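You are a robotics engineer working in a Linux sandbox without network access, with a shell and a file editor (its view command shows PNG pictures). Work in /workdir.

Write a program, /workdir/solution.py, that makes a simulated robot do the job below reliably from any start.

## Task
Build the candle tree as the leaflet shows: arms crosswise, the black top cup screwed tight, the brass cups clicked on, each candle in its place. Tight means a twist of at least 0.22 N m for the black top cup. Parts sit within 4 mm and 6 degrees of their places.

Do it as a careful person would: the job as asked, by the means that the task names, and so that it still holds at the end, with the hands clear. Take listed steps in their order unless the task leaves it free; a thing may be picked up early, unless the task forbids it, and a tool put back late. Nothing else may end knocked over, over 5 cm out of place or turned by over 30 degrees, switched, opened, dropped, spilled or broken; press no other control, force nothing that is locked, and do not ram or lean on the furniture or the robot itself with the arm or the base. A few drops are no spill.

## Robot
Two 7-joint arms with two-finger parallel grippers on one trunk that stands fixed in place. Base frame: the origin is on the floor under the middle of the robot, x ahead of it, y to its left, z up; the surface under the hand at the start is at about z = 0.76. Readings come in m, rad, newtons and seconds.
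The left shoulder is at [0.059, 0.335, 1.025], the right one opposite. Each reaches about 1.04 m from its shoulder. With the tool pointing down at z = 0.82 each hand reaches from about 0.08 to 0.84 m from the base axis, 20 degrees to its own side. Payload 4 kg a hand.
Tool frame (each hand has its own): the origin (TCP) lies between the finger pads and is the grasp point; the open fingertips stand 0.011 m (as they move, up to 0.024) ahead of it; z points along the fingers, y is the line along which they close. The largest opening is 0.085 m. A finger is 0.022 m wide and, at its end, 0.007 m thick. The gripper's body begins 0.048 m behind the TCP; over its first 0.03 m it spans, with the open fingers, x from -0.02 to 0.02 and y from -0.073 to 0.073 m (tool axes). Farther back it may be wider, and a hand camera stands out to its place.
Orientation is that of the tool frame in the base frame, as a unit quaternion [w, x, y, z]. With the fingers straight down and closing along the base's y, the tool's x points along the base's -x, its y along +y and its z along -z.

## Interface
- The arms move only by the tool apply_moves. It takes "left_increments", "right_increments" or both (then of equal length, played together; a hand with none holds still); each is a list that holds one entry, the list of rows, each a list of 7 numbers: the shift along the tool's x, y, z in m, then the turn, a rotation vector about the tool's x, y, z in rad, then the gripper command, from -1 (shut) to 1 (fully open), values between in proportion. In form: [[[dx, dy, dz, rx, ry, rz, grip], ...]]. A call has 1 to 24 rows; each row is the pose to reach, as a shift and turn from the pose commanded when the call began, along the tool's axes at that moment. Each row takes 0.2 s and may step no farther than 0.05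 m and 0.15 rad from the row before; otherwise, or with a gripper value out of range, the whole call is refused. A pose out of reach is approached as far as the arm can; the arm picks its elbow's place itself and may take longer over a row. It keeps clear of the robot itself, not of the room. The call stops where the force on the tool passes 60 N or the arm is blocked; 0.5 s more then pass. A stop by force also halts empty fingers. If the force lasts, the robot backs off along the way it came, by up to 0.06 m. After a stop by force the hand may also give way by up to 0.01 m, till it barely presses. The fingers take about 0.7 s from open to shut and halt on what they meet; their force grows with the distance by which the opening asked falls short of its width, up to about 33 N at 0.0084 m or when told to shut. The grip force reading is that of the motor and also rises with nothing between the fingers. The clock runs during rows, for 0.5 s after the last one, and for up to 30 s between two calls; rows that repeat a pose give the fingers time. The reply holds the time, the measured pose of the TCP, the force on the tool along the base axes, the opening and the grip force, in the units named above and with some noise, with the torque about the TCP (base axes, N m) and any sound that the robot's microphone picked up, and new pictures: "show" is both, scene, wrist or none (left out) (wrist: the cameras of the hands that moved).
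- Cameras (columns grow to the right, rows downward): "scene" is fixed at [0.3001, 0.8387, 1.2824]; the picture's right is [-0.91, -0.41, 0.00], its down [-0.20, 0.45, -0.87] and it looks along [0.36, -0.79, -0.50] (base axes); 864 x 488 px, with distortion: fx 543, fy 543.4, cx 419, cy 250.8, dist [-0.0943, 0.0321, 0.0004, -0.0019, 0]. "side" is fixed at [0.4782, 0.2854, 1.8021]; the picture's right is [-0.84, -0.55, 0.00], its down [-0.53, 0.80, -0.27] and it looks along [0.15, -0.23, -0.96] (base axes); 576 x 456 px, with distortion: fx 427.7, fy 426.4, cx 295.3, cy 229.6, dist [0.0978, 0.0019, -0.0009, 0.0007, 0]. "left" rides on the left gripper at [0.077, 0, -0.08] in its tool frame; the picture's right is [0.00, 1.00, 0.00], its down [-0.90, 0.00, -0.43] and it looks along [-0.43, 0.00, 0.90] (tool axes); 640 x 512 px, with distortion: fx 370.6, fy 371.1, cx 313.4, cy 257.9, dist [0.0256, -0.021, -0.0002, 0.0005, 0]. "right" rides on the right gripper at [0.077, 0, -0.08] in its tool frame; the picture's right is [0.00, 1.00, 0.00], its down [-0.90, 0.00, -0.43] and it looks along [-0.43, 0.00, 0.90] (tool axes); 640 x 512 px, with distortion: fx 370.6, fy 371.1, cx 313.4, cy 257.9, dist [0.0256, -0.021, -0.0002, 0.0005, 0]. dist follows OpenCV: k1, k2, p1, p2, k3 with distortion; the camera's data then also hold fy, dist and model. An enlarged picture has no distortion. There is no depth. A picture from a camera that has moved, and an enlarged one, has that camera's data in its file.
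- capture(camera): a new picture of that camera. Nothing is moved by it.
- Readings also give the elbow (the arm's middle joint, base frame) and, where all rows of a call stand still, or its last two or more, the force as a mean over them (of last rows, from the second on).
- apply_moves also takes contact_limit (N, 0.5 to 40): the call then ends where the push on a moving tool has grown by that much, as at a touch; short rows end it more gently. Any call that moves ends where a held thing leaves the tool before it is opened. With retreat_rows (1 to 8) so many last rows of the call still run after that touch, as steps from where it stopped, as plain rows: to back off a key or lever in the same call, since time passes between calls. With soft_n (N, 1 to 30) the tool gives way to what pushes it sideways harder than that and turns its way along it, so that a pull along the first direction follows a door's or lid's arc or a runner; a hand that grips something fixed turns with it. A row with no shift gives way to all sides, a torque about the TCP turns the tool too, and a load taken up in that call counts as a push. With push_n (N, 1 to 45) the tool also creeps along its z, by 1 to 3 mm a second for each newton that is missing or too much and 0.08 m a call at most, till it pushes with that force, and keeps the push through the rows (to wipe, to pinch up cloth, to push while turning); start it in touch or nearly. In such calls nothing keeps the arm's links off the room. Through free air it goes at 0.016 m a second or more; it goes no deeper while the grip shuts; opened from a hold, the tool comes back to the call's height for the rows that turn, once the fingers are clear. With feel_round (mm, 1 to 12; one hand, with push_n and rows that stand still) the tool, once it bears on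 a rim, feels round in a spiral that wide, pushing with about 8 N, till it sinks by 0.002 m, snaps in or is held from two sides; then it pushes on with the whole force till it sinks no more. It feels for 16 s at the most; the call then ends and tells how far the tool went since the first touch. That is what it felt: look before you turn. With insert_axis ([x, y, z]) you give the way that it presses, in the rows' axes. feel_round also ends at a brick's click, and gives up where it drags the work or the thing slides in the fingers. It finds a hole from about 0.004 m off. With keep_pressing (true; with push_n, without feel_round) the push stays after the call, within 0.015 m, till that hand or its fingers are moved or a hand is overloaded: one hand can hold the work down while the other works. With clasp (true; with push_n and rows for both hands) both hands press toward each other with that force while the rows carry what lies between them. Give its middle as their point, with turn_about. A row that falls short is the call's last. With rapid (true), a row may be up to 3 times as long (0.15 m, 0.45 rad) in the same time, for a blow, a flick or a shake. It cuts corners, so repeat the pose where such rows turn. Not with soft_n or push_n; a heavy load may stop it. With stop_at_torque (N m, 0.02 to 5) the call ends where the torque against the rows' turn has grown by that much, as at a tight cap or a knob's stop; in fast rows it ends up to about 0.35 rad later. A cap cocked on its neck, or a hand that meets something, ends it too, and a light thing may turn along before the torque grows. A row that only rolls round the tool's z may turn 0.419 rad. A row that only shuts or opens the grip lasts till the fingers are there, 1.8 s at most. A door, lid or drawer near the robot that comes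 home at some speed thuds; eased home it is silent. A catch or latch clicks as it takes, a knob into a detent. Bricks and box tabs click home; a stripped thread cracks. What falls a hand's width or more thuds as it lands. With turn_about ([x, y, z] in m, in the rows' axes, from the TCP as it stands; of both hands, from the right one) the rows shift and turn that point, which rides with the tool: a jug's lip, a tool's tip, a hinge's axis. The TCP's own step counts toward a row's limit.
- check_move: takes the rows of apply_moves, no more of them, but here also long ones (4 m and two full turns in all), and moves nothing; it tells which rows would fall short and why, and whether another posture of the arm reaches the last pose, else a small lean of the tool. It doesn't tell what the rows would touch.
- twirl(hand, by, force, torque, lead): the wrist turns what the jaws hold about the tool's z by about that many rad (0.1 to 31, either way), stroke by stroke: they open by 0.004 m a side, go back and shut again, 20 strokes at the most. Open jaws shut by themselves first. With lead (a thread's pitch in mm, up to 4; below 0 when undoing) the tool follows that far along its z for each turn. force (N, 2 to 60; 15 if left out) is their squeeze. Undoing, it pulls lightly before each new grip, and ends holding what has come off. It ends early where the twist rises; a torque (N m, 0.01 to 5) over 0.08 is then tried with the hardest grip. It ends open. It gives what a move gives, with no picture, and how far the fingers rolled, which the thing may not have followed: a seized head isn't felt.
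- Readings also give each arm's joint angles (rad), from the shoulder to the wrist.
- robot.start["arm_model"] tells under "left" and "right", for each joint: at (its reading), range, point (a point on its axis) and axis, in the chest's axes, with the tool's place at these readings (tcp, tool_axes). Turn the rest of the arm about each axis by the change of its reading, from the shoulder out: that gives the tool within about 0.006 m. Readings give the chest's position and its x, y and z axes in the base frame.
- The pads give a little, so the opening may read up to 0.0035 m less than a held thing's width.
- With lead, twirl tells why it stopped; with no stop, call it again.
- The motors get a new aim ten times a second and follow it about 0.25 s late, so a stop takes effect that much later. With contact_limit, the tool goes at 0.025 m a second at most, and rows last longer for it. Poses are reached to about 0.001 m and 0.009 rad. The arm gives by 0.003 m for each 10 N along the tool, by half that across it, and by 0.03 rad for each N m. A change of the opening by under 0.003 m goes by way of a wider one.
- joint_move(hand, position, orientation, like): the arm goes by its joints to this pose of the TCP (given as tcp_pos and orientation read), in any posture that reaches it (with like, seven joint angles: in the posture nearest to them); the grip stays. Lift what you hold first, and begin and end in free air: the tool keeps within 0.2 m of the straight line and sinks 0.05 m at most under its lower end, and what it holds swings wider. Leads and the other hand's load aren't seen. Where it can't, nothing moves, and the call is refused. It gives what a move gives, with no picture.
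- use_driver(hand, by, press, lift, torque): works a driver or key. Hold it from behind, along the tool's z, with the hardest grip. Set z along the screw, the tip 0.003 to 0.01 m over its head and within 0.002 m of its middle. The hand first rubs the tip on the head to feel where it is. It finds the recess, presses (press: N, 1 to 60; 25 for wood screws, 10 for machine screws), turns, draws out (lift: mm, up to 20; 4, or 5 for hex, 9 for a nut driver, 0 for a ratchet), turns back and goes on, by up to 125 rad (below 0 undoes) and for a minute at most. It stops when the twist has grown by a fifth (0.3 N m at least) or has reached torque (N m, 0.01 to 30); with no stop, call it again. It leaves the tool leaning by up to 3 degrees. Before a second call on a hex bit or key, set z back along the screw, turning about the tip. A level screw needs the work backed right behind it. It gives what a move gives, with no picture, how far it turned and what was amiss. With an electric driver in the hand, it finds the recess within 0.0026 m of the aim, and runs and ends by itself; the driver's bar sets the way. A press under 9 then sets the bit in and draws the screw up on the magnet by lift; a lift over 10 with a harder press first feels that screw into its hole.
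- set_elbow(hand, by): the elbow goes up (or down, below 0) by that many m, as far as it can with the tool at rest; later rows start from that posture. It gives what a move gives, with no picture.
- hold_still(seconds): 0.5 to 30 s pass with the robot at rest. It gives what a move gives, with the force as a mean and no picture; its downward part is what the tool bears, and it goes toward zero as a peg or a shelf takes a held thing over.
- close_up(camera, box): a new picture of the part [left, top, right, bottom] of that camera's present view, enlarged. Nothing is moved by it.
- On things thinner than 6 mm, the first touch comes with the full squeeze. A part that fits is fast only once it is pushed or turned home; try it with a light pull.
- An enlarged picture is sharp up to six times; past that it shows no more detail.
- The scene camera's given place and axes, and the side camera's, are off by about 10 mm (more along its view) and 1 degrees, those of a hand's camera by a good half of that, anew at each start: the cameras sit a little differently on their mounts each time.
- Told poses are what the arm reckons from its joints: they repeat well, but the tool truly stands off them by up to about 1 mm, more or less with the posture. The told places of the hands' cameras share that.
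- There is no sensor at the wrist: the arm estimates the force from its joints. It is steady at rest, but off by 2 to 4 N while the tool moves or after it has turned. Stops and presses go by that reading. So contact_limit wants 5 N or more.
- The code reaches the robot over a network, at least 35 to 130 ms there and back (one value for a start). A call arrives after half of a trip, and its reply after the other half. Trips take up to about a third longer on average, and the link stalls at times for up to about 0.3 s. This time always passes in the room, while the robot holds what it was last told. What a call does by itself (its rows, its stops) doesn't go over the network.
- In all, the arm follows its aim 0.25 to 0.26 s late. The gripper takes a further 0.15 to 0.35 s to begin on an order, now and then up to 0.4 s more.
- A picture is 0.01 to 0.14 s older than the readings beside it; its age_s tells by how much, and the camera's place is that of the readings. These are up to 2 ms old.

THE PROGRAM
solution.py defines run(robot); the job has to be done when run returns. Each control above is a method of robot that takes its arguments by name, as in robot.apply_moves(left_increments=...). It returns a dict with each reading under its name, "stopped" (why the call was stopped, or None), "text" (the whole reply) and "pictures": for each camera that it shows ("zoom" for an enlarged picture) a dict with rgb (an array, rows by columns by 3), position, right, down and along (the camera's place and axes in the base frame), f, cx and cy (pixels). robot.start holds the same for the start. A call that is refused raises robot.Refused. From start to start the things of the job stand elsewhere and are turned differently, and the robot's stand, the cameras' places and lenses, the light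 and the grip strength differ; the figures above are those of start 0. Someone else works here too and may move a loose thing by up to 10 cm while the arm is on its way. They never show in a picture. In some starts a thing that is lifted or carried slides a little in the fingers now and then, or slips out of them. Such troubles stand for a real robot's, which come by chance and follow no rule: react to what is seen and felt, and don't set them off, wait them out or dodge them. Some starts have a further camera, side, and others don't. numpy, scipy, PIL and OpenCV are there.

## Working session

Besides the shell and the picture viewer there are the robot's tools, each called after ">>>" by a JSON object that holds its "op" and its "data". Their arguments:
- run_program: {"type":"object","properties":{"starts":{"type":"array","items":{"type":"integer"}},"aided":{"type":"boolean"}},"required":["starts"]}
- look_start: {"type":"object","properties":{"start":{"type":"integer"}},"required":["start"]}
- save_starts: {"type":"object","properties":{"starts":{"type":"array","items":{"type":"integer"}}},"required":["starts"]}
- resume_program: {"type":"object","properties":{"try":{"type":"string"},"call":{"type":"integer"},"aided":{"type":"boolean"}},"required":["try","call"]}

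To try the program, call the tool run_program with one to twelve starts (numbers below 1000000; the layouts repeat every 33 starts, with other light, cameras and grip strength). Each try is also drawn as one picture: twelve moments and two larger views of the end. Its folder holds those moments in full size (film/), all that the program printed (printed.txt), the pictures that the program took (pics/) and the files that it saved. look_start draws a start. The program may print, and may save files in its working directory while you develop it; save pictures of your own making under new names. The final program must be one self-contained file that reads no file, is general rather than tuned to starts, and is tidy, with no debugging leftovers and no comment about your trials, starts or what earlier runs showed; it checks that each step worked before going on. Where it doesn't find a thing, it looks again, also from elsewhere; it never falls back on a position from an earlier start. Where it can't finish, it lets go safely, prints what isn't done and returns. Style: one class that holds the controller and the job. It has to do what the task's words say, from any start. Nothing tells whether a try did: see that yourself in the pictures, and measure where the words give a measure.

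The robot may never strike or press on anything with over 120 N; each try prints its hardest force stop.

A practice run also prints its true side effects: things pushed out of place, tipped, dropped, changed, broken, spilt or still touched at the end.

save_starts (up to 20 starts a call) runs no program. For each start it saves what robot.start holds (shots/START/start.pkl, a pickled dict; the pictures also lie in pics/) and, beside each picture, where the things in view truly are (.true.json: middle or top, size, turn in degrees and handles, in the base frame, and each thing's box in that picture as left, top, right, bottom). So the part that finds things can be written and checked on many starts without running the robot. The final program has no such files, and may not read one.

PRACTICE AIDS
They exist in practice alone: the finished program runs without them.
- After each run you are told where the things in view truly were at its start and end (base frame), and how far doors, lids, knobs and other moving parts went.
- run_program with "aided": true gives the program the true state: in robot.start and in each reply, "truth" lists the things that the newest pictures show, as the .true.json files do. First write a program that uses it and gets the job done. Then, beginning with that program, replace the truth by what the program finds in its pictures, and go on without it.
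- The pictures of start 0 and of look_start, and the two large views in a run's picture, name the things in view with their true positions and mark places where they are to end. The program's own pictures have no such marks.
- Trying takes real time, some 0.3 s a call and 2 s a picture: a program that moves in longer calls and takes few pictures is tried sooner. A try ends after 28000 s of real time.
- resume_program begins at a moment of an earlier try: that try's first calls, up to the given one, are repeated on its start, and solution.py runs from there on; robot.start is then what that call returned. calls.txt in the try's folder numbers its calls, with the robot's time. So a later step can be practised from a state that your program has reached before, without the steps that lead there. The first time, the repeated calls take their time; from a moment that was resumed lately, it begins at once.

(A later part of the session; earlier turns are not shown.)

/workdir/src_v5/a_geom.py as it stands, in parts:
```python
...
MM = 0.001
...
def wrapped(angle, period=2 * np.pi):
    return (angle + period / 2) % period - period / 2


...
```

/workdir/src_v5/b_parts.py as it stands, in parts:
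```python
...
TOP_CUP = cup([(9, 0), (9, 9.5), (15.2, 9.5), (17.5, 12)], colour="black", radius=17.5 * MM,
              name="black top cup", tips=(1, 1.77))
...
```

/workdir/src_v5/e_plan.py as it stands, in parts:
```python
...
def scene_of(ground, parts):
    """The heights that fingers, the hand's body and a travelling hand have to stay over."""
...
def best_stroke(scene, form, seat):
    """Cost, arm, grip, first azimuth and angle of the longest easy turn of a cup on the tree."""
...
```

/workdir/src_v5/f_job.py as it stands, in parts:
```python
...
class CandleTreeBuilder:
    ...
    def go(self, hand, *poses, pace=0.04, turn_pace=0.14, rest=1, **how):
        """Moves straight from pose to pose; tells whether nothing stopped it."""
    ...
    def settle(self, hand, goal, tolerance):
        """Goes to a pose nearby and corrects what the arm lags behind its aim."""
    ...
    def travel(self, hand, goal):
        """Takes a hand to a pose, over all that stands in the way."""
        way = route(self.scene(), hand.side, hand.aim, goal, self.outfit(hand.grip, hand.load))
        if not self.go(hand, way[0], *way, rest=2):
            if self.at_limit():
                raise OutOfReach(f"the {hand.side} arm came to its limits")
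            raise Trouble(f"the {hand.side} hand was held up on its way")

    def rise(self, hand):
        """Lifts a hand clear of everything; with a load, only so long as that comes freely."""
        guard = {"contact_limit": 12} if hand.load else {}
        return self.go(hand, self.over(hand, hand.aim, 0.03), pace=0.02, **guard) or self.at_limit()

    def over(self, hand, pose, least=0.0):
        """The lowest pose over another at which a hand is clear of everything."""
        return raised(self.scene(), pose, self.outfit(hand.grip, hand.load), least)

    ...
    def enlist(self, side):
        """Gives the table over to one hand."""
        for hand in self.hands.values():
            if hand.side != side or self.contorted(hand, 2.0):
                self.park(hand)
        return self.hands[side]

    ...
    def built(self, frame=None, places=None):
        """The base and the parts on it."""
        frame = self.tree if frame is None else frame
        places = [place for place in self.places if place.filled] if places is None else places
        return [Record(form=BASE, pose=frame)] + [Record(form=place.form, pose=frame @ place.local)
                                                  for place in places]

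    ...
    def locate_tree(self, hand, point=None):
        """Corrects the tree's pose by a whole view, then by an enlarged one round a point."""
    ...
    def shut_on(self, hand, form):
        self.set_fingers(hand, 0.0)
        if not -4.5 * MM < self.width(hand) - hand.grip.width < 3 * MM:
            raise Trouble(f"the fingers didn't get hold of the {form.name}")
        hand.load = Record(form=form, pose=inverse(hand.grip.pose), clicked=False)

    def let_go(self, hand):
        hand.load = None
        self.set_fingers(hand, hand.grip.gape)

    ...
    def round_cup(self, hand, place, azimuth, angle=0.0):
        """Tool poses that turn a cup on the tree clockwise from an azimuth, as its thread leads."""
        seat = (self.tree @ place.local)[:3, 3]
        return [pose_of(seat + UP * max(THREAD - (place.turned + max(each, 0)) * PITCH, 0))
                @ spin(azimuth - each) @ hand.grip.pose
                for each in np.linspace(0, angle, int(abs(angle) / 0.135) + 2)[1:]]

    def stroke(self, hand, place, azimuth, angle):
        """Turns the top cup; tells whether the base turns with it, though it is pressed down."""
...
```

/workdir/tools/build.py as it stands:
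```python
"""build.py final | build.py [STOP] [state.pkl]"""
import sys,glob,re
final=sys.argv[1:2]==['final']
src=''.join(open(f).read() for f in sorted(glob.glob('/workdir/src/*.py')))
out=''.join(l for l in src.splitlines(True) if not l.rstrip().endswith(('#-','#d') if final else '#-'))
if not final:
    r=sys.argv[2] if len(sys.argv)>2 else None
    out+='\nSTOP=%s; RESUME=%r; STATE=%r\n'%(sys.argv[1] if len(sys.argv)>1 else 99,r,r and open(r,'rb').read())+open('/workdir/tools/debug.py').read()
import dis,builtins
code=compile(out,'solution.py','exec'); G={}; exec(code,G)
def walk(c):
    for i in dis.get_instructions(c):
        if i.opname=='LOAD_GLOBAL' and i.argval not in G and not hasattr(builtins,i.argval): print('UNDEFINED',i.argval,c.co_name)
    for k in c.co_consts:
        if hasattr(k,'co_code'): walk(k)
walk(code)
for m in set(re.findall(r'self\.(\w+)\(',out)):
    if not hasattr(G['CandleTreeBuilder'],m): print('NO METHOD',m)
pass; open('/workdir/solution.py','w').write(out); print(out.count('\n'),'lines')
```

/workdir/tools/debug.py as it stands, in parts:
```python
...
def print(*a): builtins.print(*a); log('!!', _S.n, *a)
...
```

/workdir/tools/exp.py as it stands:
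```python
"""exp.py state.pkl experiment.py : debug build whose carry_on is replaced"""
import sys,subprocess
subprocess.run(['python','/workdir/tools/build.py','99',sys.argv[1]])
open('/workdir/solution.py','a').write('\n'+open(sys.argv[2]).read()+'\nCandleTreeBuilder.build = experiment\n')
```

>>> {"op": "run_program", "data": {"starts": [258,263,260,238], "aided": true}}

```text
start 258: the program ran to its end; ended at 733 s after 398 calls; force stops 0; side effects: none; picture: runs/041_start258/film.png
truly, at the start (base frame, m): candle tree base middle [0.63, -0.017, 0.831], turned 142.0 degrees; wide green bead middle [0.483, -0.004, 0.775], turned 136.0 degrees; round red bead middle [0.559, 0.137, 0.787], turned 33.0 degrees; slim white bead middle [0.598, 0.213, 0.782], turned -27.0 degrees; long wooden arm middle [0.661, 0.266, 0.784], turned -4.0 degrees; short wooden arm middle [0.595, 0.353, 0.769], turned -10.0 degrees; green taper candle middle [0.637, -0.293, 0.807], turned 83.0 degrees; green taper candle middle [0.528, -0.278, 0.807], turned 159.0 degrees; white taper candle middle [0.541, -0.348, 0.807], turned -112.0 degrees; white taper candle middle [0.452, -0.298, 0.798], turned -162.0 degrees; red taper candle middle [0.667, -0.143, 0.77], turned 0.0 degrees; black top cup middle [0.555, -0.168, 0.775], turned -38.0 degrees; brass candle cup middle [0.478, -0.382, 0.784], turned -48.0 degrees; brass candle cup middle [0.562, -0.475, 0.775], turned -94.0 degrees; brass candle cup middle [0.58, -0.286, 0.784], turned 175.0 degrees; brass candle cup middle [0.456, -0.182, 0.775], turned -85.0 degrees
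truly, at the end (base frame, m): candle tree base middle [0.63, -0.017, 0.831], turned 142.0 degrees; wide green bead middle [0.631, -0.018, 0.797], turned 128.0 degrees; round red bead middle [0.631, -0.017, 0.84], turned 5.0 degrees; slim white bead middle [0.63, -0.017, 0.881], turned -56.0 degrees; long wooden arm middle [0.63, -0.017, 0.821], turned 52.0 degrees; short wooden arm middle [0.63, -0.017, 0.867], turned -38.0 degrees; green taper candle middle [0.637, -0.293, 0.807], turned 83.0 degrees; green taper candle middle [0.528, -0.278, 0.807], turned 159.0 degrees; white taper candle middle [0.541, -0.348, 0.807], turned -112.0 degrees; white taper candle middle [0.452, -0.298, 0.798], turned -162.0 degrees; red taper candle middle [0.667, -0.143, 0.77], turned 0.0 degrees; black top cup middle [0.63, -0.017, 0.909], turned -63.0 degrees; brass candle cup middle [0.478, -0.382, 0.784], turned -48.0 degrees; brass candle cup middle [0.562, -0.475, 0.775], turned -94.0 degrees; brass candle cup middle [0.58, -0.286, 0.784], turned 175.0 degrees; brass candle cup middle [0.456, -0.182, 0.775], turned -85.0 degrees
Setback: the short arm slipped out of the fingers.
TIGHT 155 0.15:155 0.22:155 0.27:155 0.33:155(no stop)

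start 263: the program ran to its end; ended at 629 s after 355 calls; force stops 0; side effects: none; picture: runs/041_start263/film.png
truly, at the start (base frame, m): candle tree base middle [0.592, 0.046, 0.831], turned -96.0 degrees; wide green bead middle [0.418, 0.215, 0.784], turned 3.0 degrees; round red bead middle [0.432, 0.058, 0.778], turned -42.0 degrees; slim white bead middle [0.605, 0.141, 0.772], turned 171.0 degrees; long wooden arm middle [0.479, 0.302, 0.784], turned 19.0 degrees; short wooden arm middle [0.605, 0.412, 0.769], turned -25.0 degrees; green taper candle middle [0.727, -0.225, 0.77], turned 90.0 degrees; green taper candle middle [0.599, -0.202, 0.807], turned 146.0 degrees; white taper candle middle [0.645, -0.168, 0.811], turned -90.0 degrees; white taper candle middle [0.365, -0.225, 0.77], turned 90.0 degrees; red taper candle middle [0.555, -0.092, 0.77], turned 180.0 degrees; black top cup middle [0.499, -0.373, 0.775], turned 141.0 degrees; brass candle cup middle [0.516, -0.216, 0.784], turned 43.0 degrees; brass candle cup middle [0.5, -0.298, 0.784], turned 105.0 degrees; brass candle cup middle [0.57, -0.438, 0.775], turned 73.0 degrees; brass candle cup middle [0.474, -0.085, 0.775], turned 162.0 degrees
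truly, at the end (base frame, m): candle tree base middle [0.592, 0.046, 0.831], turned -97.0 degrees; wide green bead middle [0.592, 0.046, 0.797], turned -18.0 degrees; round red bead middle [0.593, 0.046, 0.84], turned -29.0 degrees; slim white bead middle [0.592, 0.046, 0.881], turned 117.0 degrees; long wooden arm middle [0.592, 0.046, 0.821], turned -8.0 degrees; short wooden arm middle [0.592, 0.046, 0.867], turned -99.0 degrees; green taper candle middle [0.727, -0.225, 0.77], turned 90.0 degrees; green taper candle middle [0.599, -0.202, 0.807], turned 146.0 degrees; white taper candle middle [0.645, -0.168, 0.811], turned -90.0 degrees; white taper candle middle [0.365, -0.225, 0.77], turned 90.0 degrees; red taper candle middle [0.555, -0.092, 0.77], turned 180.0 degrees; black top cup middle [0.592, 0.046, 0.909], turned -178.0 degrees; brass candle cup middle [0.516, -0.216, 0.784], turned 43.0 degrees; brass candle cup middle [0.5, -0.298, 0.784], turned 105.0 degrees; brass candle cup middle [0.57, -0.438, 0.775], turned 73.0 degrees; brass candle cup middle [0.474, -0.085, 0.775], turned 162.0 degrees
TIGHT -81 0.15:-81 0.22:-81 0.27:-81(no stop) 0.33:-81(no stop)

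start 260: the program ran to its end; ended at 735 s after 417 calls; force stops 0; side effects: none; picture: runs/041_start260/film.png
truly, at the start (base frame, m): candle tree base middle [0.61, -0.011, 0.831], turned 59.0 degrees; wide green bead middle [0.485, 0.173, 0.775], turned 175.0 degrees; round red bead middle [0.652, 0.13, 0.778], turned -37.0 degrees; slim white bead middle [0.551, 0.178, 0.782], turned 15.0 degrees; long wooden arm middle [0.645, 0.34, 0.786], turned 0.0 degrees; short wooden arm middle [0.629, 0.39, 0.769], turned 4.0 degrees; green taper candle middle [0.601, -0.324, 0.807], turned 57.0 degrees; green taper candle middle [0.613, -0.161, 0.807], turned 115.0 degrees; white taper candle middle [0.825, -0.158, 0.77], turned -89.0 degrees; white taper candle middle [0.644, -0.216, 0.807], turned 162.0 degrees; red taper candle middle [0.701, -0.183, 0.807], turned -42.0 degrees; black top cup middle [0.615, -0.389, 0.775], turned 158.0 degrees; brass candle cup middle [0.539, -0.163, 0.784], turned 11.0 degrees; brass candle cup middle [0.568, -0.267, 0.784], turned 153.0 degrees; brass candle cup middle [0.539, -0.409, 0.775], turned -45.0 degrees; brass candle cup middle [0.663, -0.275, 0.784], turned -127.0 degrees
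truly, at the end (base frame, m): candle tree base middle [0.61, -0.011, 0.831], turned 59.0 degrees; wide green bead middle [0.611, -0.012, 0.797], turned 128.0 degrees; round red bead middle [0.61, -0.011, 0.84], turned -43.0 degrees; slim white bead middle [0.611, -0.011, 0.881], turned 7.0 degrees; long wooden arm middle [0.61, -0.011, 0.821], turned -32.0 degrees; short wooden arm middle [0.61, -0.012, 0.867], turned -122.0 degrees; green taper candle middle [0.601, -0.324, 0.807], turned 57.0 degrees; green taper candle middle [0.613, -0.161, 0.807], turned 115.0 degrees; white taper candle middle [0.825, -0.158, 0.77], turned -89.0 degrees; white taper candle middle [0.644, -0.216, 0.807], turned 162.0 degrees; red taper candle middle [0.701, -0.183, 0.807], turned -42.0 degrees; black top cup middle [0.61, -0.011, 0.909], turned 164.0 degrees; brass candle cup middle [0.539, -0.163, 0.784], turned 11.0 degrees; brass candle cup middle [0.568, -0.267, 0.784], turned 153.0 degrees; brass candle cup middle [0.539, -0.409, 0.775], turned -45.0 degrees; brass candle cup middle [0.663, -0.275, 0.784], turned -127.0 degrees
Setback: the hand met something over the short arm.
TIGHT 105 0.15:105 0.22:105 0.27:105 0.33:105(no stop)

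start 238: the program ran to its end; ended at 660 s after 362 calls; force stops 0; side effects: none; picture: runs/041_start238/film.png
truly, at the start (base frame, m): candle tree base middle [0.604, 0.101, 0.831], turned 178.0 degrees; wide green bead middle [0.404, 0.36, 0.781], turned -56.0 degrees; round red bead middle [0.545, 0.308, 0.787], turned -90.0 degrees; slim white bead middle [0.471, 0.313, 0.782], turned -36.0 degrees; long wooden arm middle [0.547, 0.47, 0.782], turned -21.0 degrees; short wooden arm middle [0.589, 0.237, 0.769], turned 4.0 degrees; green taper candle middle [0.463, -0.001, 0.77], turned -8.0 degrees; green taper candle middle [0.645, -0.212, 0.811], turned -90.0 degrees; white taper candle middle [0.571, -0.1, 0.807], turned 106.0 degrees; white taper candle middle [0.768, -0.001, 0.77], turned 175.0 degrees; red taper candle middle [0.498, -0.045, 0.807], turned -113.0 degrees; black top cup middle [0.402, -0.184, 0.776], turned 136.0 degrees; brass candle cup middle [0.392, -0.118, 0.775], turned -133.0 degrees; brass candle cup middle [0.492, -0.23, 0.784], turned 145.0 degrees; brass candle cup middle [0.415, 0.047, 0.775], turned -72.0 degrees; brass candle cup middle [0.569, -0.254, 0.777], turned 173.0 degrees
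truly, at the end (base frame, m): candle tree base middle [0.608, 0.102, 0.831], turned 166.0 degrees; wide green bead middle [0.609, 0.103, 0.797], turned -97.0 degrees; round red bead middle [0.608, 0.101, 0.84], turned -146.0 degrees; slim white bead middle [0.609, 0.102, 0.881], turned -96.0 degrees; long wooden arm middle [0.608, 0.102, 0.821], turned -15.0 degrees; short wooden arm middle [0.608, 0.102, 0.867], turned 75.0 degrees; green taper candle middle [0.461, -0.001, 0.77], turned -8.0 degrees; green taper candle middle [0.645, -0.212, 0.811], turned -90.0 degrees; white taper candle middle [0.571, -0.1, 0.807], turned 106.0 degrees; white taper candle middle [0.768, -0.001, 0.77], turned 175.0 degrees; red taper candle middle [0.498, -0.045, 0.807], turned -113.0 degrees; black top cup middle [0.608, 0.102, 0.909], turned -70.0 degrees; brass candle cup middle [0.392, -0.118, 0.775], turned -133.0 degrees; brass candle cup middle [0.492, -0.23, 0.784], turned 145.0 degrees; brass candle cup middle [0.415, 0.047, 0.775], turned -72.0 degrees; brass candle cup middle [0.569, -0.254, 0.777], turned 173.0 degrees
TIGHT 124 0.15:124 0.22:124 0.27:124 0.33:124
```

```bash
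cd /workdir; grep -v "fit \|cover" runs/041_start263/log.txt | tail -75 | cut -c1-200
```

```text
      #283 510s l press 2 [587.8 39.3 933.5] F [-0.2 -0.8  3.5] Tz -0.14 w28.1
      #284 511s l press 2 [587.8 39.3 933.5] F [-0.6 -1.4  7.4] Tz 0.02 w28.1
      #285 512s l press 2 [587.8 39.3 933.5] F [-2.1 -0.9  8.2] Tz 0.06 w28.1
      #286 513s l press 2 [587.7 39.3 933.5] F [-0.4 -0.7 10.4] Tz 0.08 w28.1
      #287 514s l stroke 4 [586.5 40.7 931.6] F [-2.2  1.5  7.6] Tz -0.09 w26.8
   screw 26.718 0.004 candle [591 46 831] y-96.0 t0; black [591 46 909] y-174.0 t0; [-0.0 0.5 -6.0]
      #289 516s l stroke 4 [583.1 41.1 931.7] F [-5.6 -0.1  9.2] Tz 0.44 w28.1
   screw 27.004 0.003 candle [592 46 831] y-97.0 t0; black [592 46 909] y-174.0 t0; [-0.0 0.5 -6.0]
      #291 518s l stroke 4 [585.6 44.5 931.6] F [-3.3  0.8  5.4] Tz 0.14 w27.2
   screw 27.29 0.009 candle [592 46 831] y-97.0 t0; black [592 46 909] y-174.0 t0; [-0.0 0.5 -6.0]
      #293 520s l stroke 4 [584.5 46.2 931.6] F [-3.3  2.   8.3] Tz 0.12 w27.5
   screw 27.575 0.009 candle [592 46 831] y-97.0 t0; black [592 46 909] y-175.0 t0; [-0.0 0.5 -6.0]
      #295 522s l stroke 4 [588.0 47.1 931.6] F [2.9 0.3 2.8] Tz -0.14 w27.5
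   screw 27.861 0.009 candle [592 46 831] y-97.0 t0; black [592 46 909] y-175.0 t0; [-0.0 0.5 -6.0]
      #297 524s l stroke 4 [586.5 49.6 931.8] F [-2.4  1.1  7.2] Tz 0.32 w27.2
   screw 28.146 0.005 candle [592 46 831] y-97.0 t0; black [592 46 909] y-175.0 t0; [-0.0 0.5 -6.0]
      #299 525s l stroke 4 [588.2 50.2 931.6] F [-0.4  1.5  5.2] Tz 0.04 w28.1
   screw 28.432 0.005 candle [592 46 831] y-97.0 t0; black [592 46 909] y-175.0 t0; [-0.0 0.5 -6.0]
      #301 527s l stroke 4 [589.7 50.9 931.5] F [-1.3  0.   5.6] Tz 0.22 w27.2
   screw 28.718 0.005 candle [592 46 831] y-97.0 t0; black [592 46 909] y-175.0 t0; [-0.0 0.5 -6.0]
      #303 529s l stroke 4 [591.0 53.7 931.7] F [0.  4.1 8.3] Tz -0.11 w28.1
   screw 29.003 0.004 candle [592 46 831] y-97.0 t0; black [592 46 909] y-175.0 t0; [-0.0 0.5 -6.0]
      #305 531s l stroke 4 [592.5 50.5 931.8] F [0.  3.  6.2] Tz 0.24 w26.5
   screw 29.289 0.004 candle [592 46 831] y-97.0 t0; black [592 46 909] y-175.0 t0; [-0.0 0.5 -6.0]
      #307 533s l stroke 4 [595.3 52.7 931.5] F [0.8 0.  7.8] Tz 0.12 w28.1
   screw 29.574 0.004 candle [592 46 831] y-97.0 t0; black [592 46 909] y-176.0 t0; [-0.0 0.5 -6.0]
      #309 534s l ease_off 2 [595.4 52.7 931.5] F [-1.  -2.5  0.7] Tz 0.23 w28.1
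      #310 536s l set_fingers 3 [595.3 52.6 931.5] F [-0.2 -0.4  0.9] Tz 0.13 w43.2
      #311 539s l screw_down 12 [584.5 49.0 932.9] F [-2.1 -3.4  2.1] Tz 0.31 w43.2
      #312 542s l screw_down 12 [587.4 39.4 934.0] F [ 0.9 -1.4  2.4] Tz 0.18 w43.2
      #313 543s l settle 2 [587.5 39.4 933.7] F [ 1.8 -2.7  3.1] Tz 0.31 w43.2
   height 29.574 894.077 893.308 0.094
      #315 545s l set_fingers 3 [587.8 39.2 933.9] F [ 1.  -2.3  4.8] Tz 0.18 w28.1
      #316 546s l press 2 [587.8 39.1 933.9] F [-0.5 -1.   6.8] Tz -0.01 w28.1
      #317 547s l press 2 [587.8 39.2 933.9] F [ 1.2 -3.9  7.6] Tz 0.13 w28.1
      #318 548s l press 2 [587.8 39.1 933.9] F [-1.3 -2.8 10.6] Tz 0.13 w28.1
      #319 549s l stroke 4 [586.7 41.2 931.6] F [ 1.6 -0.3  4.8] Tz -0.03 w27.2
   screw 29.86 0.004 candle [592 46 831] y-97.0 t0; black [592 46 909] y-176.0 t0; [-0.3 -0.1 -4.5]
      #321 551s l stroke 4 [582.8 41.0 931.6] F [-4.2  1.5  7.2] Tz 0.2 w27.5
   screw 30.146 0.003 candle [592 46 831] y-97.0 t0; black [592 46 909] y-176.0 t0; [-0.3 -0.1 -4.5]
      #323 553s l stroke 4 [585.5 44.1 931.7] F [-1.1 -0.1  2.9] Tz 0.12 w27.5
   screw 30.431 0.004 candle [592 46 831] y-97.0 t0; black [592 46 909] y-176.0 t0; [-0.3 -0.1 -4.5]
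      #325 555s l stroke 4 [583.5 46.5 931.7] F [-1.6  2.7  7.5] Tz 0.09 w27.5
   screw 30.717 0.019 candle [592 46 831] y-97.0 t0; black [592 46 909] y-177.0 t0; [-0.3 -0.1 -4.5]
      #327 556s l stroke 4 [586.7 47.8 931.9] F [0.9 1.5 3.7] Tz 0.1 w27.5
   screw 31.002 0.022 candle [592 46 831] y-97.0 t0; black [592 46 909] y-177.0 t0; [-0.3 -0.1 -4.5]
      #329 558s l stroke 4 [585.7 50.5 931.7] F [-0.5  1.2  5.7] Tz 0.25 w27.2
   screw 31.288 0.015 candle [592 46 831] y-97.0 t0; black [592 46 909] y-177.0 t0; [-0.3 -0.1 -4.5]
      #331 560s l stroke 4 [588.5 50.5 931.7] F [ 0.1 -1.4  2.8] Tz 0.15 w28.1
   screw 31.574 0.017 candle [592 46 831] y-97.0 t0; black [592 46 909] y-177.0 t0; [-0.3 -0.1 -4.5]
      #333 562s l stroke 4 [589.3 53.1 931.7] F [-1.9  5.6  6. ] Tz 0.16 w26.8
   screw 31.859 0.014 candle [592 46 831] y-97.0 t0; black [592 46 909] y-177.0 t0; [-0.3 -0.1 -4.5]
      #335 564s l stroke 4 [591.5 52.5 931.8] F [0.4 3.6 4.8] Tz 0.24 w28.1
   screw 32.145 0.015 candle [592 46 831] y-97.0 t0; black [592 46 909] y-178.0 t0; [-0.3 -0.1 -4.5]
      #337 566s l stroke 4 [593.1 50.8 931.8] F [1.2 0.8 5.5] Tz -0.1 w26.8
   screw 32.43 0.016 candle [592 46 831] y-97.0 t0; black [592 46 909] y-178.0 t0; [-0.3 -0.1 -4.5]
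      #339 567s l stroke 4 [595.1 51.5 931.8] F [1.5 0.6 5.3] Tz 0.37 w28.1
   screw 32.716 0.013 candle [592 46 831] y-97.0 t0; black [592 46 909] y-178.0 t0; [-0.3 -0.1 -4.5]
      #341 569s l ease_off 2 [595.1 51.5 931.8] F [1.1 0.4 1.7] Tz 0.28 w28.1
      #342 570s l set_fingers 3 [595.1 51.4 931.8] F [2.  0.4 1.2] Tz 0.12 w43.2
      #343 574s l screw_down 12 [586.1 49.3 933.8] F [ 3.  -2.6  0.7] Tz 0.06 w43.2
      #344 576s l screw_down 12 [588.5 39.5 933.7] F [ 4.5 -1.2  3.3] Tz 0.44 w43.2
      #345 578s l settle 2 [588.1 39.3 933.9] F [ 3.6 -1.9  4. ] Tz 0.39 w43.2
   height 32.716 894.076 893.31 -0.066
      #347 579s l rise 3 [588.1 39.6 971.2] F [ 2.3 -1.2  3.2] Tz 0.3 w43.2
      #348 583s l travel 19 [591.3 45.3 968.4] F [ 1.4 -2.9  2.7] Tz 0.03 w43.2 q [ 0.4  0.8 -0.3  1.   0.2  1.4 -0.1]
      #350 585s l settle 2 [591.6 44.8 931.8] F [ 1.3 -2.2  2.3] Tz 0.01 w43.2
      #351 597s l check 0 [591.9 46.0 931.4] F [ 2.1 -2.8  3.4] Tz -0.03 w41.2 fingers rolled: 0.017 strokes: 2 stopped: the twist at the wrist rose to the torque asked for
      #352 609s l check 0 [591.6 46.2 931.3] F [ 1.8 -2.6  3.3] Tz 0.06 w41.2 fingers rolled: 0.017 strokes: 2 stopped: the twist at the wrist rose to the torque asked for
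      #353 623s l check 0 [591.7 46.4 931.6] F [ 2.8 -2.5  2.3] Tz 0.09 w41.2 fingers rolled: 0.593 strokes: 2
      #354 629s l check 0 [591.8 46.2 931.5] F [ 5.  -1.1  2.6] Tz 0.12 w41.2 fingers rolled: 0.593 strokes: 1
TIGHT -81 0.15:-81 0.22:-81 0.27:-81(no stop) 0.33:-81(no stop)
== #354 629s real 1174s filled 6
TRUTH candle [592 46 831] y-97.0 t0; round [593 46 840] y-29.0 t0; slim [592 46 881] y117.0 t180; long [592 46 821] y-8.0 t0; short [592 46 867] y-99.0 t0; black [592 46 909] y-178.0 t0;
END #355 629s real 1175s cpu 46s {'apply_moves': 806, 'capture': 122, 'joint_move': 10, 'close_up': 69, 'check_move': 6, 'twirl': 102}
```

```bash
cd /workdir; grep -B12 -A3 "met something" runs/041_start260/log.txt | cut -c1-260; grep -B3 "slipped out" runs/041_start258/log.txt | cut -c1-200; grep "survey" runs/041_start260/log.txt | cut -c1-300
```

```text
== #102 208s real 333s filled 3
      #103 213s l travel 19 [552.6 489.1 874.3] F [-0.4  0.2  0.7] Tz -0.05 w84.8 q [-0.6  0.5 -0.3  2.   0.   0.2  0.2]
      #105 216s l travel 12 [493.9 377.7 874.2] F [-0.2  1.2 -0.2] Tz -0.05 w84.8 q [-0.2  0.3 -0.   2.3  0.   0.1 -0. ]
      #107 219s l travel 12 [573.4 280.1 873.9] F [-0.5  1.2  0.6] Tz -0.04 w84.8 q [ 0.3  0.5  0.2  2.   0.   0.2 -0.3]
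   #108 fit examine short arm q0.47 moved [-0.0 -0.0 0.4] [-0.1  0.  -0. ] err [0.3 0.9 -0.1] tilt 0/0 dyaw 0.5
== #108 219s real 345s filled 3
 take short arm [629.3 390.9 769.0] lean 0 left cost 1.1 tilt 0.55 [-6.6 0.0 27.8] twist -0.0>-1.6 to [611.2 -10.4 857.7]
      #110 223s l travel 12 [622.6 390.4 827.8] F [-1.1 -0.2  0.3] Tz 0.08 w41.2 q [-0.1  0.6 -0.   2.   0.1 -0.  -0. ]
   #111 fit sight short arm q0.47 moved [0.0 0.1 0.2] [-0. -0.  0.] err [0.3 1.0 0.2] tilt 0/0 dyaw 0.5
   sight cover 0.87
      #112 226s l take 3 [623.0 390.4 793.7] F [-0.1  0.5  0.6] Tz 0.14 w41.2 stopped in row 3 (left hand): the force on the tool changed by as much as was asked; the commanded pose now lies on the row's line, as far along as the tool got
      #113 227s l lower 3 [623.1 390.3 793.7] F [ 0.4 -0.1  0.4] Tz -0.1 w41.2 stopped in row 3 (left hand): the force on the tool changed by as much as was asked; the commanded pose now lies on the row's line, as far along as the tool got
!! 113 Setback: the hand met something over the short arm.
      #114 228s l set_fingers 3 [623.2 390.3 793.7] F [ 0.1 -0.3  0. ] Tz -0.12 w41.2
      #115 229s l rise 3 [622.6 390.4 823.3] F [ 0.1  0.8 -0.5] Tz -0.28 w41.2
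      #116 233s l travel 18 [511.8 569.5 1074.2] F [0.  0.3 0.5] Tz -0.21 w41.2 q [-1.1  0.3 -0.5  1.6 -0.2  0.9  0.6]
      #113 231s l settle 2 [574.7 355.9 787.6] F [ 0.7 -1.6  0.2] Tz 0.1 w41.1
      #114 232s l set_fingers 3 [574.7 355.9 787.7] F [ 0.6 -1.8  0.2] Tz 0.11 w27.9
      #115 235s l travel 19 [577.5 238.9 853.0] F [ 2.1 -0.8 -3. ] Tz 0.05 w0.0 q [-0.1  0.5 -0.2  2.1 -0.4 -0.   0.7] stopped in row 8 (left hand): the held thing left the tool; the commanded pose is
!! 115 Setback: the short arm slipped out of the fingers.
 survey [0.95, 0.96] green bead [0.485 0.174 0.775] 0 r0.56; long arm [0.645 0.341 0.786] 0 r0.75; red bead [0.652 0.131 0.778] 0 r0.74; short arm [0.629 0.391 0.769] 0 r0.68; white bead [0.552 0.179 0.782] 0 r0.66; black top cup [ 0.616 -0.389  0.775] 0 r0.61; brass cup [ 0.539 -0.408  0.775] 0 r0.
 survey [0.95, 0.96] short arm [0.63  0.391 0.769] 0 r0.70; white bead [0.552 0.178 0.782] 0 r0.67; black top cup [ 0.616 -0.389  0.775] 0 r0.63; brass cup [ 0.54  -0.409  0.775] 0 r0.66; brass cup [ 0.663 -0.275  0.784] 0 r0.64; brass cup [ 0.568 -0.267  0.784] 0 r0.58; brass cup [ 0.539 -0.163  0.
```

```bash
cd /workdir; grep TIGHT runs/03[56]*/printed.txt; cat > exp/hard.py <<'E'
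def rel(s):
    T = sum((s.robot.capture(camera=c).get('truth') or [] for c in ('left', 'right')), [])
    c = [t for t in T if 'black' in t['name']][0]; b = [t for t in T if 'base' in t['name']][0]
    return '%d base %d' % (wrapped(c['yaw'] - b['yaw'], 360), b['yaw'])
def experiment(s):
    place = s.places[5]
    scene = scene_of(s.ground, s.built(places=s.places[:5]) + s.loose)
    seat = (s.tree @ place.local)[:3, 3]
    cost, side, grip, azimuth, angle = best_stroke(scene, place.form, seat)
    hand = s.enlist(side); hand.grip, hand.opening = grip, grip.gape
    s.rise(hand)
    s.travel(hand, s.over(hand, *s.round_cup(hand, place, azimuth)))
    s.locate_tree(hand)
    s.go(hand, *s.round_cup(hand, place, azimuth), contact_limit=8)
    press = s.press
    for N in FORCES:
        s.press = lambda h, l: (press(h, N), press(h, N))
        s.settle(hand, *s.round_cup(hand, place, azimuth), MM)
        s.shut_on(hand, TOP_CUP); start = place.turned
        drags = s.stroke(hand, place, azimuth, min(angle, 1.8))
        s.let_go(hand)
        print('press', N, drags, rel(s))
        back = start - place.turned
        s.go(hand, *s.round_cup(hand, place, azimuth + back, back), rest=0)
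    s.rise(hand)
FORCES = (10, 20, 20, 30, 40)
E
python tools/exp.py runs/041_start263/state0354.pkl exp/hard.py
```

```text
runs/035_start105/printed.txt:TIGHT 168 0.15:145 0.22:139 0.27:135 0.33:124
runs/035_start109/printed.txt:TIGHT -151 0.15:-150 0.22:-150 0.27:-150 0.33:-150
runs/035_start113/printed.txt:TIGHT -142 0.15:-142 0.22:-144 0.27:-146 0.33:-155
runs/035_start114/printed.txt:TIGHT -138 0.15:-137 0.22:-139 0.27:-139 0.33:-139
runs/035_start119/printed.txt:TIGHT -136 0.15:-136 0.22:-136 0.27:-141 0.33:-143
runs/035_start120/printed.txt:TIGHT -89 0.15:-89 0.22:-91 0.27:-94 0.33:-95
runs/035_start121/printed.txt:TIGHT -78 0.15:-78 0.22:-79 0.27:-79 0.33:-79(no stop)
runs/035_start125/printed.txt:TIGHT 48 0.15:48 0.22:48 0.27:48 0.33:48(no stop)
runs/036_start105/printed.txt:TIGHT 117 0.15:117 0.22:117 0.27:117 0.33:118
runs/036_start109/printed.txt:TIGHT -158 0.15:-157 0.22:-157 0.27:-157 0.33:-157
runs/036_start113/printed.txt:TIGHT -177 0.15:-178 0.22:-177 0.27:-177 0.33:-177
runs/036_start119/printed.txt:TIGHT -154 0.15:-154 0.22:-154 0.27:-154 0.33:-154
runs/036_start120/printed.txt:TIGHT -96 0.15:-96 0.22:-96 0.27:-97 0.33:-96
runs/036_start125/printed.txt:TIGHT 41 0.15:41 0.22:41 0.27:41 0.33:41
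1958 lines
```

>>> {"op": "resume_program", "data": {"try": "041_start263", "call": 354, "aided": true}}

```text
start 263: the program crashed; ended at 811 s after 159 calls; force stops 0; side effects: tree top is still touched; picture: runs/042_start263/film.png
truly, at the start (base frame, m): candle tree base middle [0.592, 0.046, 0.831], turned -96.0 degrees; wide green bead middle [0.418, 0.215, 0.784], turned 3.0 degrees; round red bead middle [0.432, 0.058, 0.778], turned -42.0 degrees; slim white bead middle [0.605, 0.141, 0.772], turned 171.0 degrees; long wooden arm middle [0.479, 0.302, 0.784], turned 19.0 degrees; short wooden arm middle [0.605, 0.412, 0.769], turned -25.0 degrees; green taper candle middle [0.727, -0.225, 0.77], turned 90.0 degrees; green taper candle middle [0.599, -0.202, 0.807], turned 146.0 degrees; white taper candle middle [0.645, -0.168, 0.811], turned -90.0 degrees; white taper candle middle [0.365, -0.225, 0.77], turned 90.0 degrees; red taper candle middle [0.555, -0.092, 0.77], turned 180.0 degrees; black top cup middle [0.499, -0.373, 0.775], turned 141.0 degrees; brass candle cup middle [0.516, -0.216, 0.784], turned 43.0 degrees; brass candle cup middle [0.5, -0.298, 0.784], turned 105.0 degrees; brass candle cup middle [0.57, -0.438, 0.775], turned 73.0 degrees; brass candle cup middle [0.474, -0.085, 0.775], turned 162.0 degrees
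truly, at the end (base frame, m): candle tree base middle [0.606, 0.051, 0.832], turned -110.0 degrees; wide green bead middle [0.605, 0.052, 0.799], turned -31.0 degrees; round red bead middle [0.607, 0.05, 0.842], turned -42.0 degrees; slim white bead middle [0.607, 0.05, 0.882], turned 104.0 degrees; long wooden arm middle [0.605, 0.051, 0.823], turned -21.0 degrees; short wooden arm middle [0.606, 0.05, 0.868], turned -112.0 degrees; green taper candle middle [0.727, -0.225, 0.77], turned 90.0 degrees; green taper candle middle [0.599, -0.202, 0.807], turned 146.0 degrees; white taper candle middle [0.645, -0.168, 0.811], turned -90.0 degrees; white taper candle middle [0.365, -0.225, 0.77], turned 90.0 degrees; red taper candle middle [0.555, -0.092, 0.77], turned 180.0 degrees; black top cup middle [0.607, 0.049, 0.91], turned 164.0 degrees; brass candle cup middle [0.516, -0.216, 0.784], turned 43.0 degrees; brass candle cup middle [0.5, -0.298, 0.784], turned 105.0 degrees; brass candle cup middle [0.57, -0.438, 0.775], turned 73.0 degrees; brass candle cup middle [0.474, -0.085, 0.775], turned 162.0 degrees
press 10 False -81 base -98
press 20 False -83 base -98
press 20 False -83 base -98
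press 30 False -84 base -98
Traceback (most recent call last):
  File "solution.py", line 1951, in run
    del old['hands']; vars(job).update(old); job.build()
                                             ~~~~~~~~~^^
  File "solution.py", line 1979, in experiment
    drags = s.stroke(hand, place, azimuth, min(angle, 1.8))
  File "solution.py", line 1625, in stroke
    self.locate_tree(hand)
    ~~~~~~~~~~~~~~~~^^^^^^
  File "solution.py", line 1312, in locate_tree
    raise Trouble("the tree isn't where it was")
<run_path>.Trouble: the tree isn't where it was
```

```bash
cd /workdir; python tools/build.py final; cmp solution.py final_v2.py && echo same as v2; grep -v "fit \|cover" runs/042_start263/log.txt | grep "stroke\|!!\|crack" | cut -c1-120 | tail -45
```

```text
1847 lines
same as v2
      #370 652s l stroke 4 [585.0 42.6 931.5] F [-7.1  0.5  8.3] Tz 0.42 w27.5
      #372 654s l stroke 4 [588.3 45.1 931.6] F [-1.6  3.2  6. ] Tz 0.05 w27.2
      #374 657s l stroke 4 [587.6 46.5 931.6] F [1.4 2.6 7.6] Tz 0.07 w27.5
      #376 659s l stroke 4 [588.4 47.6 931.7] F [-0.4  3.1  7.8] Tz -0.19 w27.5
      #378 661s l stroke 4 [590.1 47.4 931.9] F [ 1.5 -1.5  5. ] Tz 0.35 w27.5
      #380 663s l stroke 4 [589.7 49.2 931.6] F [ 0.4 -0.6  4.9] Tz 0.06 w27.5
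!! 385 press 10 False -81 base -98
      #400 686s l stroke 4 [583.8 41.7 931.2] F [-7.7  4.3 21.8] Tz 0.13 w27.5
      #402 688s l stroke 4 [582.8 44.2 931.0] F [-7.7  4.1 20.1] Tz 0.22 w27.5
      #404 691s l stroke 4 [585.8 46.6 931.1] F [-5.2  3.5 16.1] Tz 0.38 w27.5
      #406 693s l stroke 4 [586.9 48.3 931.4] F [-1.   3.9 18.9] Tz 0.08 w27.5
      #408 695s l stroke 4 [588.2 49.0 931.4] F [-1.3  5.1 17.8] Tz 0.05 w27.5
      #410 697s l stroke 4 [589.5 49.7 931.4] F [ 0.   2.4 19.1] Tz 0.07 w27.5
!! 415 press 20 False -83 base -98
      #429 719s l stroke 4 [585.1 42.2 931.1] F [-5.4  1.9 19.7] Tz 0.33 w27.5
      #431 721s l stroke 4 [584.7 44.4 931.3] F [-7.   3.  18.6] Tz 0.15 w27.5
      #433 723s l stroke 4 [587.6 46.3 931.1] F [-1.5  2.3 16.5] Tz 0.26 w27.5
      #435 725s l stroke 4 [588.8 47.2 931.1] F [-0.9 -0.7 17.8] Tz 0.21 w27.5
      #437 727s l stroke 4 [588.7 48.7 931.4] F [-4.   1.8 14.7] Tz 0.32 w27.2
      #439 729s l stroke 4 [590.1 48.5 931.3] F [-0.7 -2.  15.9] Tz 0.11 w27.5
!! 444 press 20 False -83 base -98
      #463 756s l stroke 5 [586.9 40.7 931.0] F [-3.7  1.5 27.1] Tz -0.13 w27.5
      #465 758s l stroke 4 [584.4 41.8 931.1] F [-5.5  1.7 28.1] Tz 0.41 w27.5
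      #467 760s l stroke 4 [582.1 44.1 930.9] F [-13.2   4.2  30.3] Tz 0.03 w27.5
      #469 763s l stroke 4 [585.4 46.7 931.2] F [-7.8  3.3 28.2] Tz 0.51 w27.2
      #471 765s l stroke 4 [588.3 47.4 931.2] F [-1.8  3.4 24.3] Tz -0.11 w27.5
      #473 767s l stroke 4 [589.5 48.0 931.3] F [-3.4  0.2 26. ] Tz 0.28 w27.2
!! 478 press 30 False -84 base -98
      #502 799s l stroke 4 [585.5 38.8 931.0] F [-6.6 -2.  40.6] Tz 0.42 w27.5
      #504 801s l stroke 4 [580.5 39.6 929.5] F [-16.8   1.4  41.9] Tz 0.14 w28.1
      #506 803s l stroke 4 [578.1 42.7 928.2] F [-18.2   3.5  39.7] Tz 0.48 w28.4
      #508 805s l stroke 4 [580.2 47.1 929.0] F [-18.9   5.2  32.7] Tz 0.51 w27.2
      #510 808s l stroke 4 [584.5 52.8 928.3] F [-12.1  11.7  35.7] Tz 0.11 w28.4
      #512 810s l stroke 4 [589.9 63.2 925.6] F [-9.2 16.9 31.8] Tz 0.46 w28.8
    drags = s.stroke(hand, place, azimuth, min(angle, 1.8))
  File "solution.py", line 1625, in stroke
```

```bash
cd /workdir && ls && cmp solution.py final_v2.py && echo same && wc -l solution.py && cat tools/build.py
```

```text
ba.pkl
cams.pkl
exp
final_v1.py
final_v2.py
found.pkl
lib0.py
log.txt
pics
runs
shots
solution.py
src
src_v1
src_v2
src_v3
src_v4
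src_v5
start0
survey_prog.py
sv
tools
v
world
same
1847 solution.py
"""build.py final | build.py [STOP] [state.pkl]"""
import sys,glob,re
final=sys.argv[1:2]==['final']
src=''.join(open(f).read() for f in sorted(glob.glob('/workdir/src/*.py')))
out=''.join(l for l in src.splitlines(True) if not l.rstrip().endswith(('#-','#d') if final else '#-'))
if not final:
    r=sys.argv[2] if len(sys.argv)>2 else None
    out+='\nSTOP=%s; RESUME=%r; STATE=%r\n'%(sys.argv[1] if len(sys.argv)>1 else 99,r,r and open(r,'rb').read())+open('/workdir/tools/debug.py').read()
import dis,builtins
code=compile(out,'solution.py','exec'); G={}; exec(code,G)
def walk(c):
    for i in dis.get_instructions(c):
        if i.opname=='LOAD_GLOBAL' and i.argval not in G and not hasattr(builtins,i.argval): print('UNDEFINED',i.argval,c.co_name)
    for k in c.co_consts:
        if hasattr(k,'co_code'): walk(k)
walk(code)
for m in set(re.findall(r'self\.(\w+)\(',out)):
    if not hasattr(G['CandleTreeBuilder'],m): print('NO METHOD',m)
pass; open('/workdir/solution.py','w').write(out); print(out.count('\n'),'lines')
```

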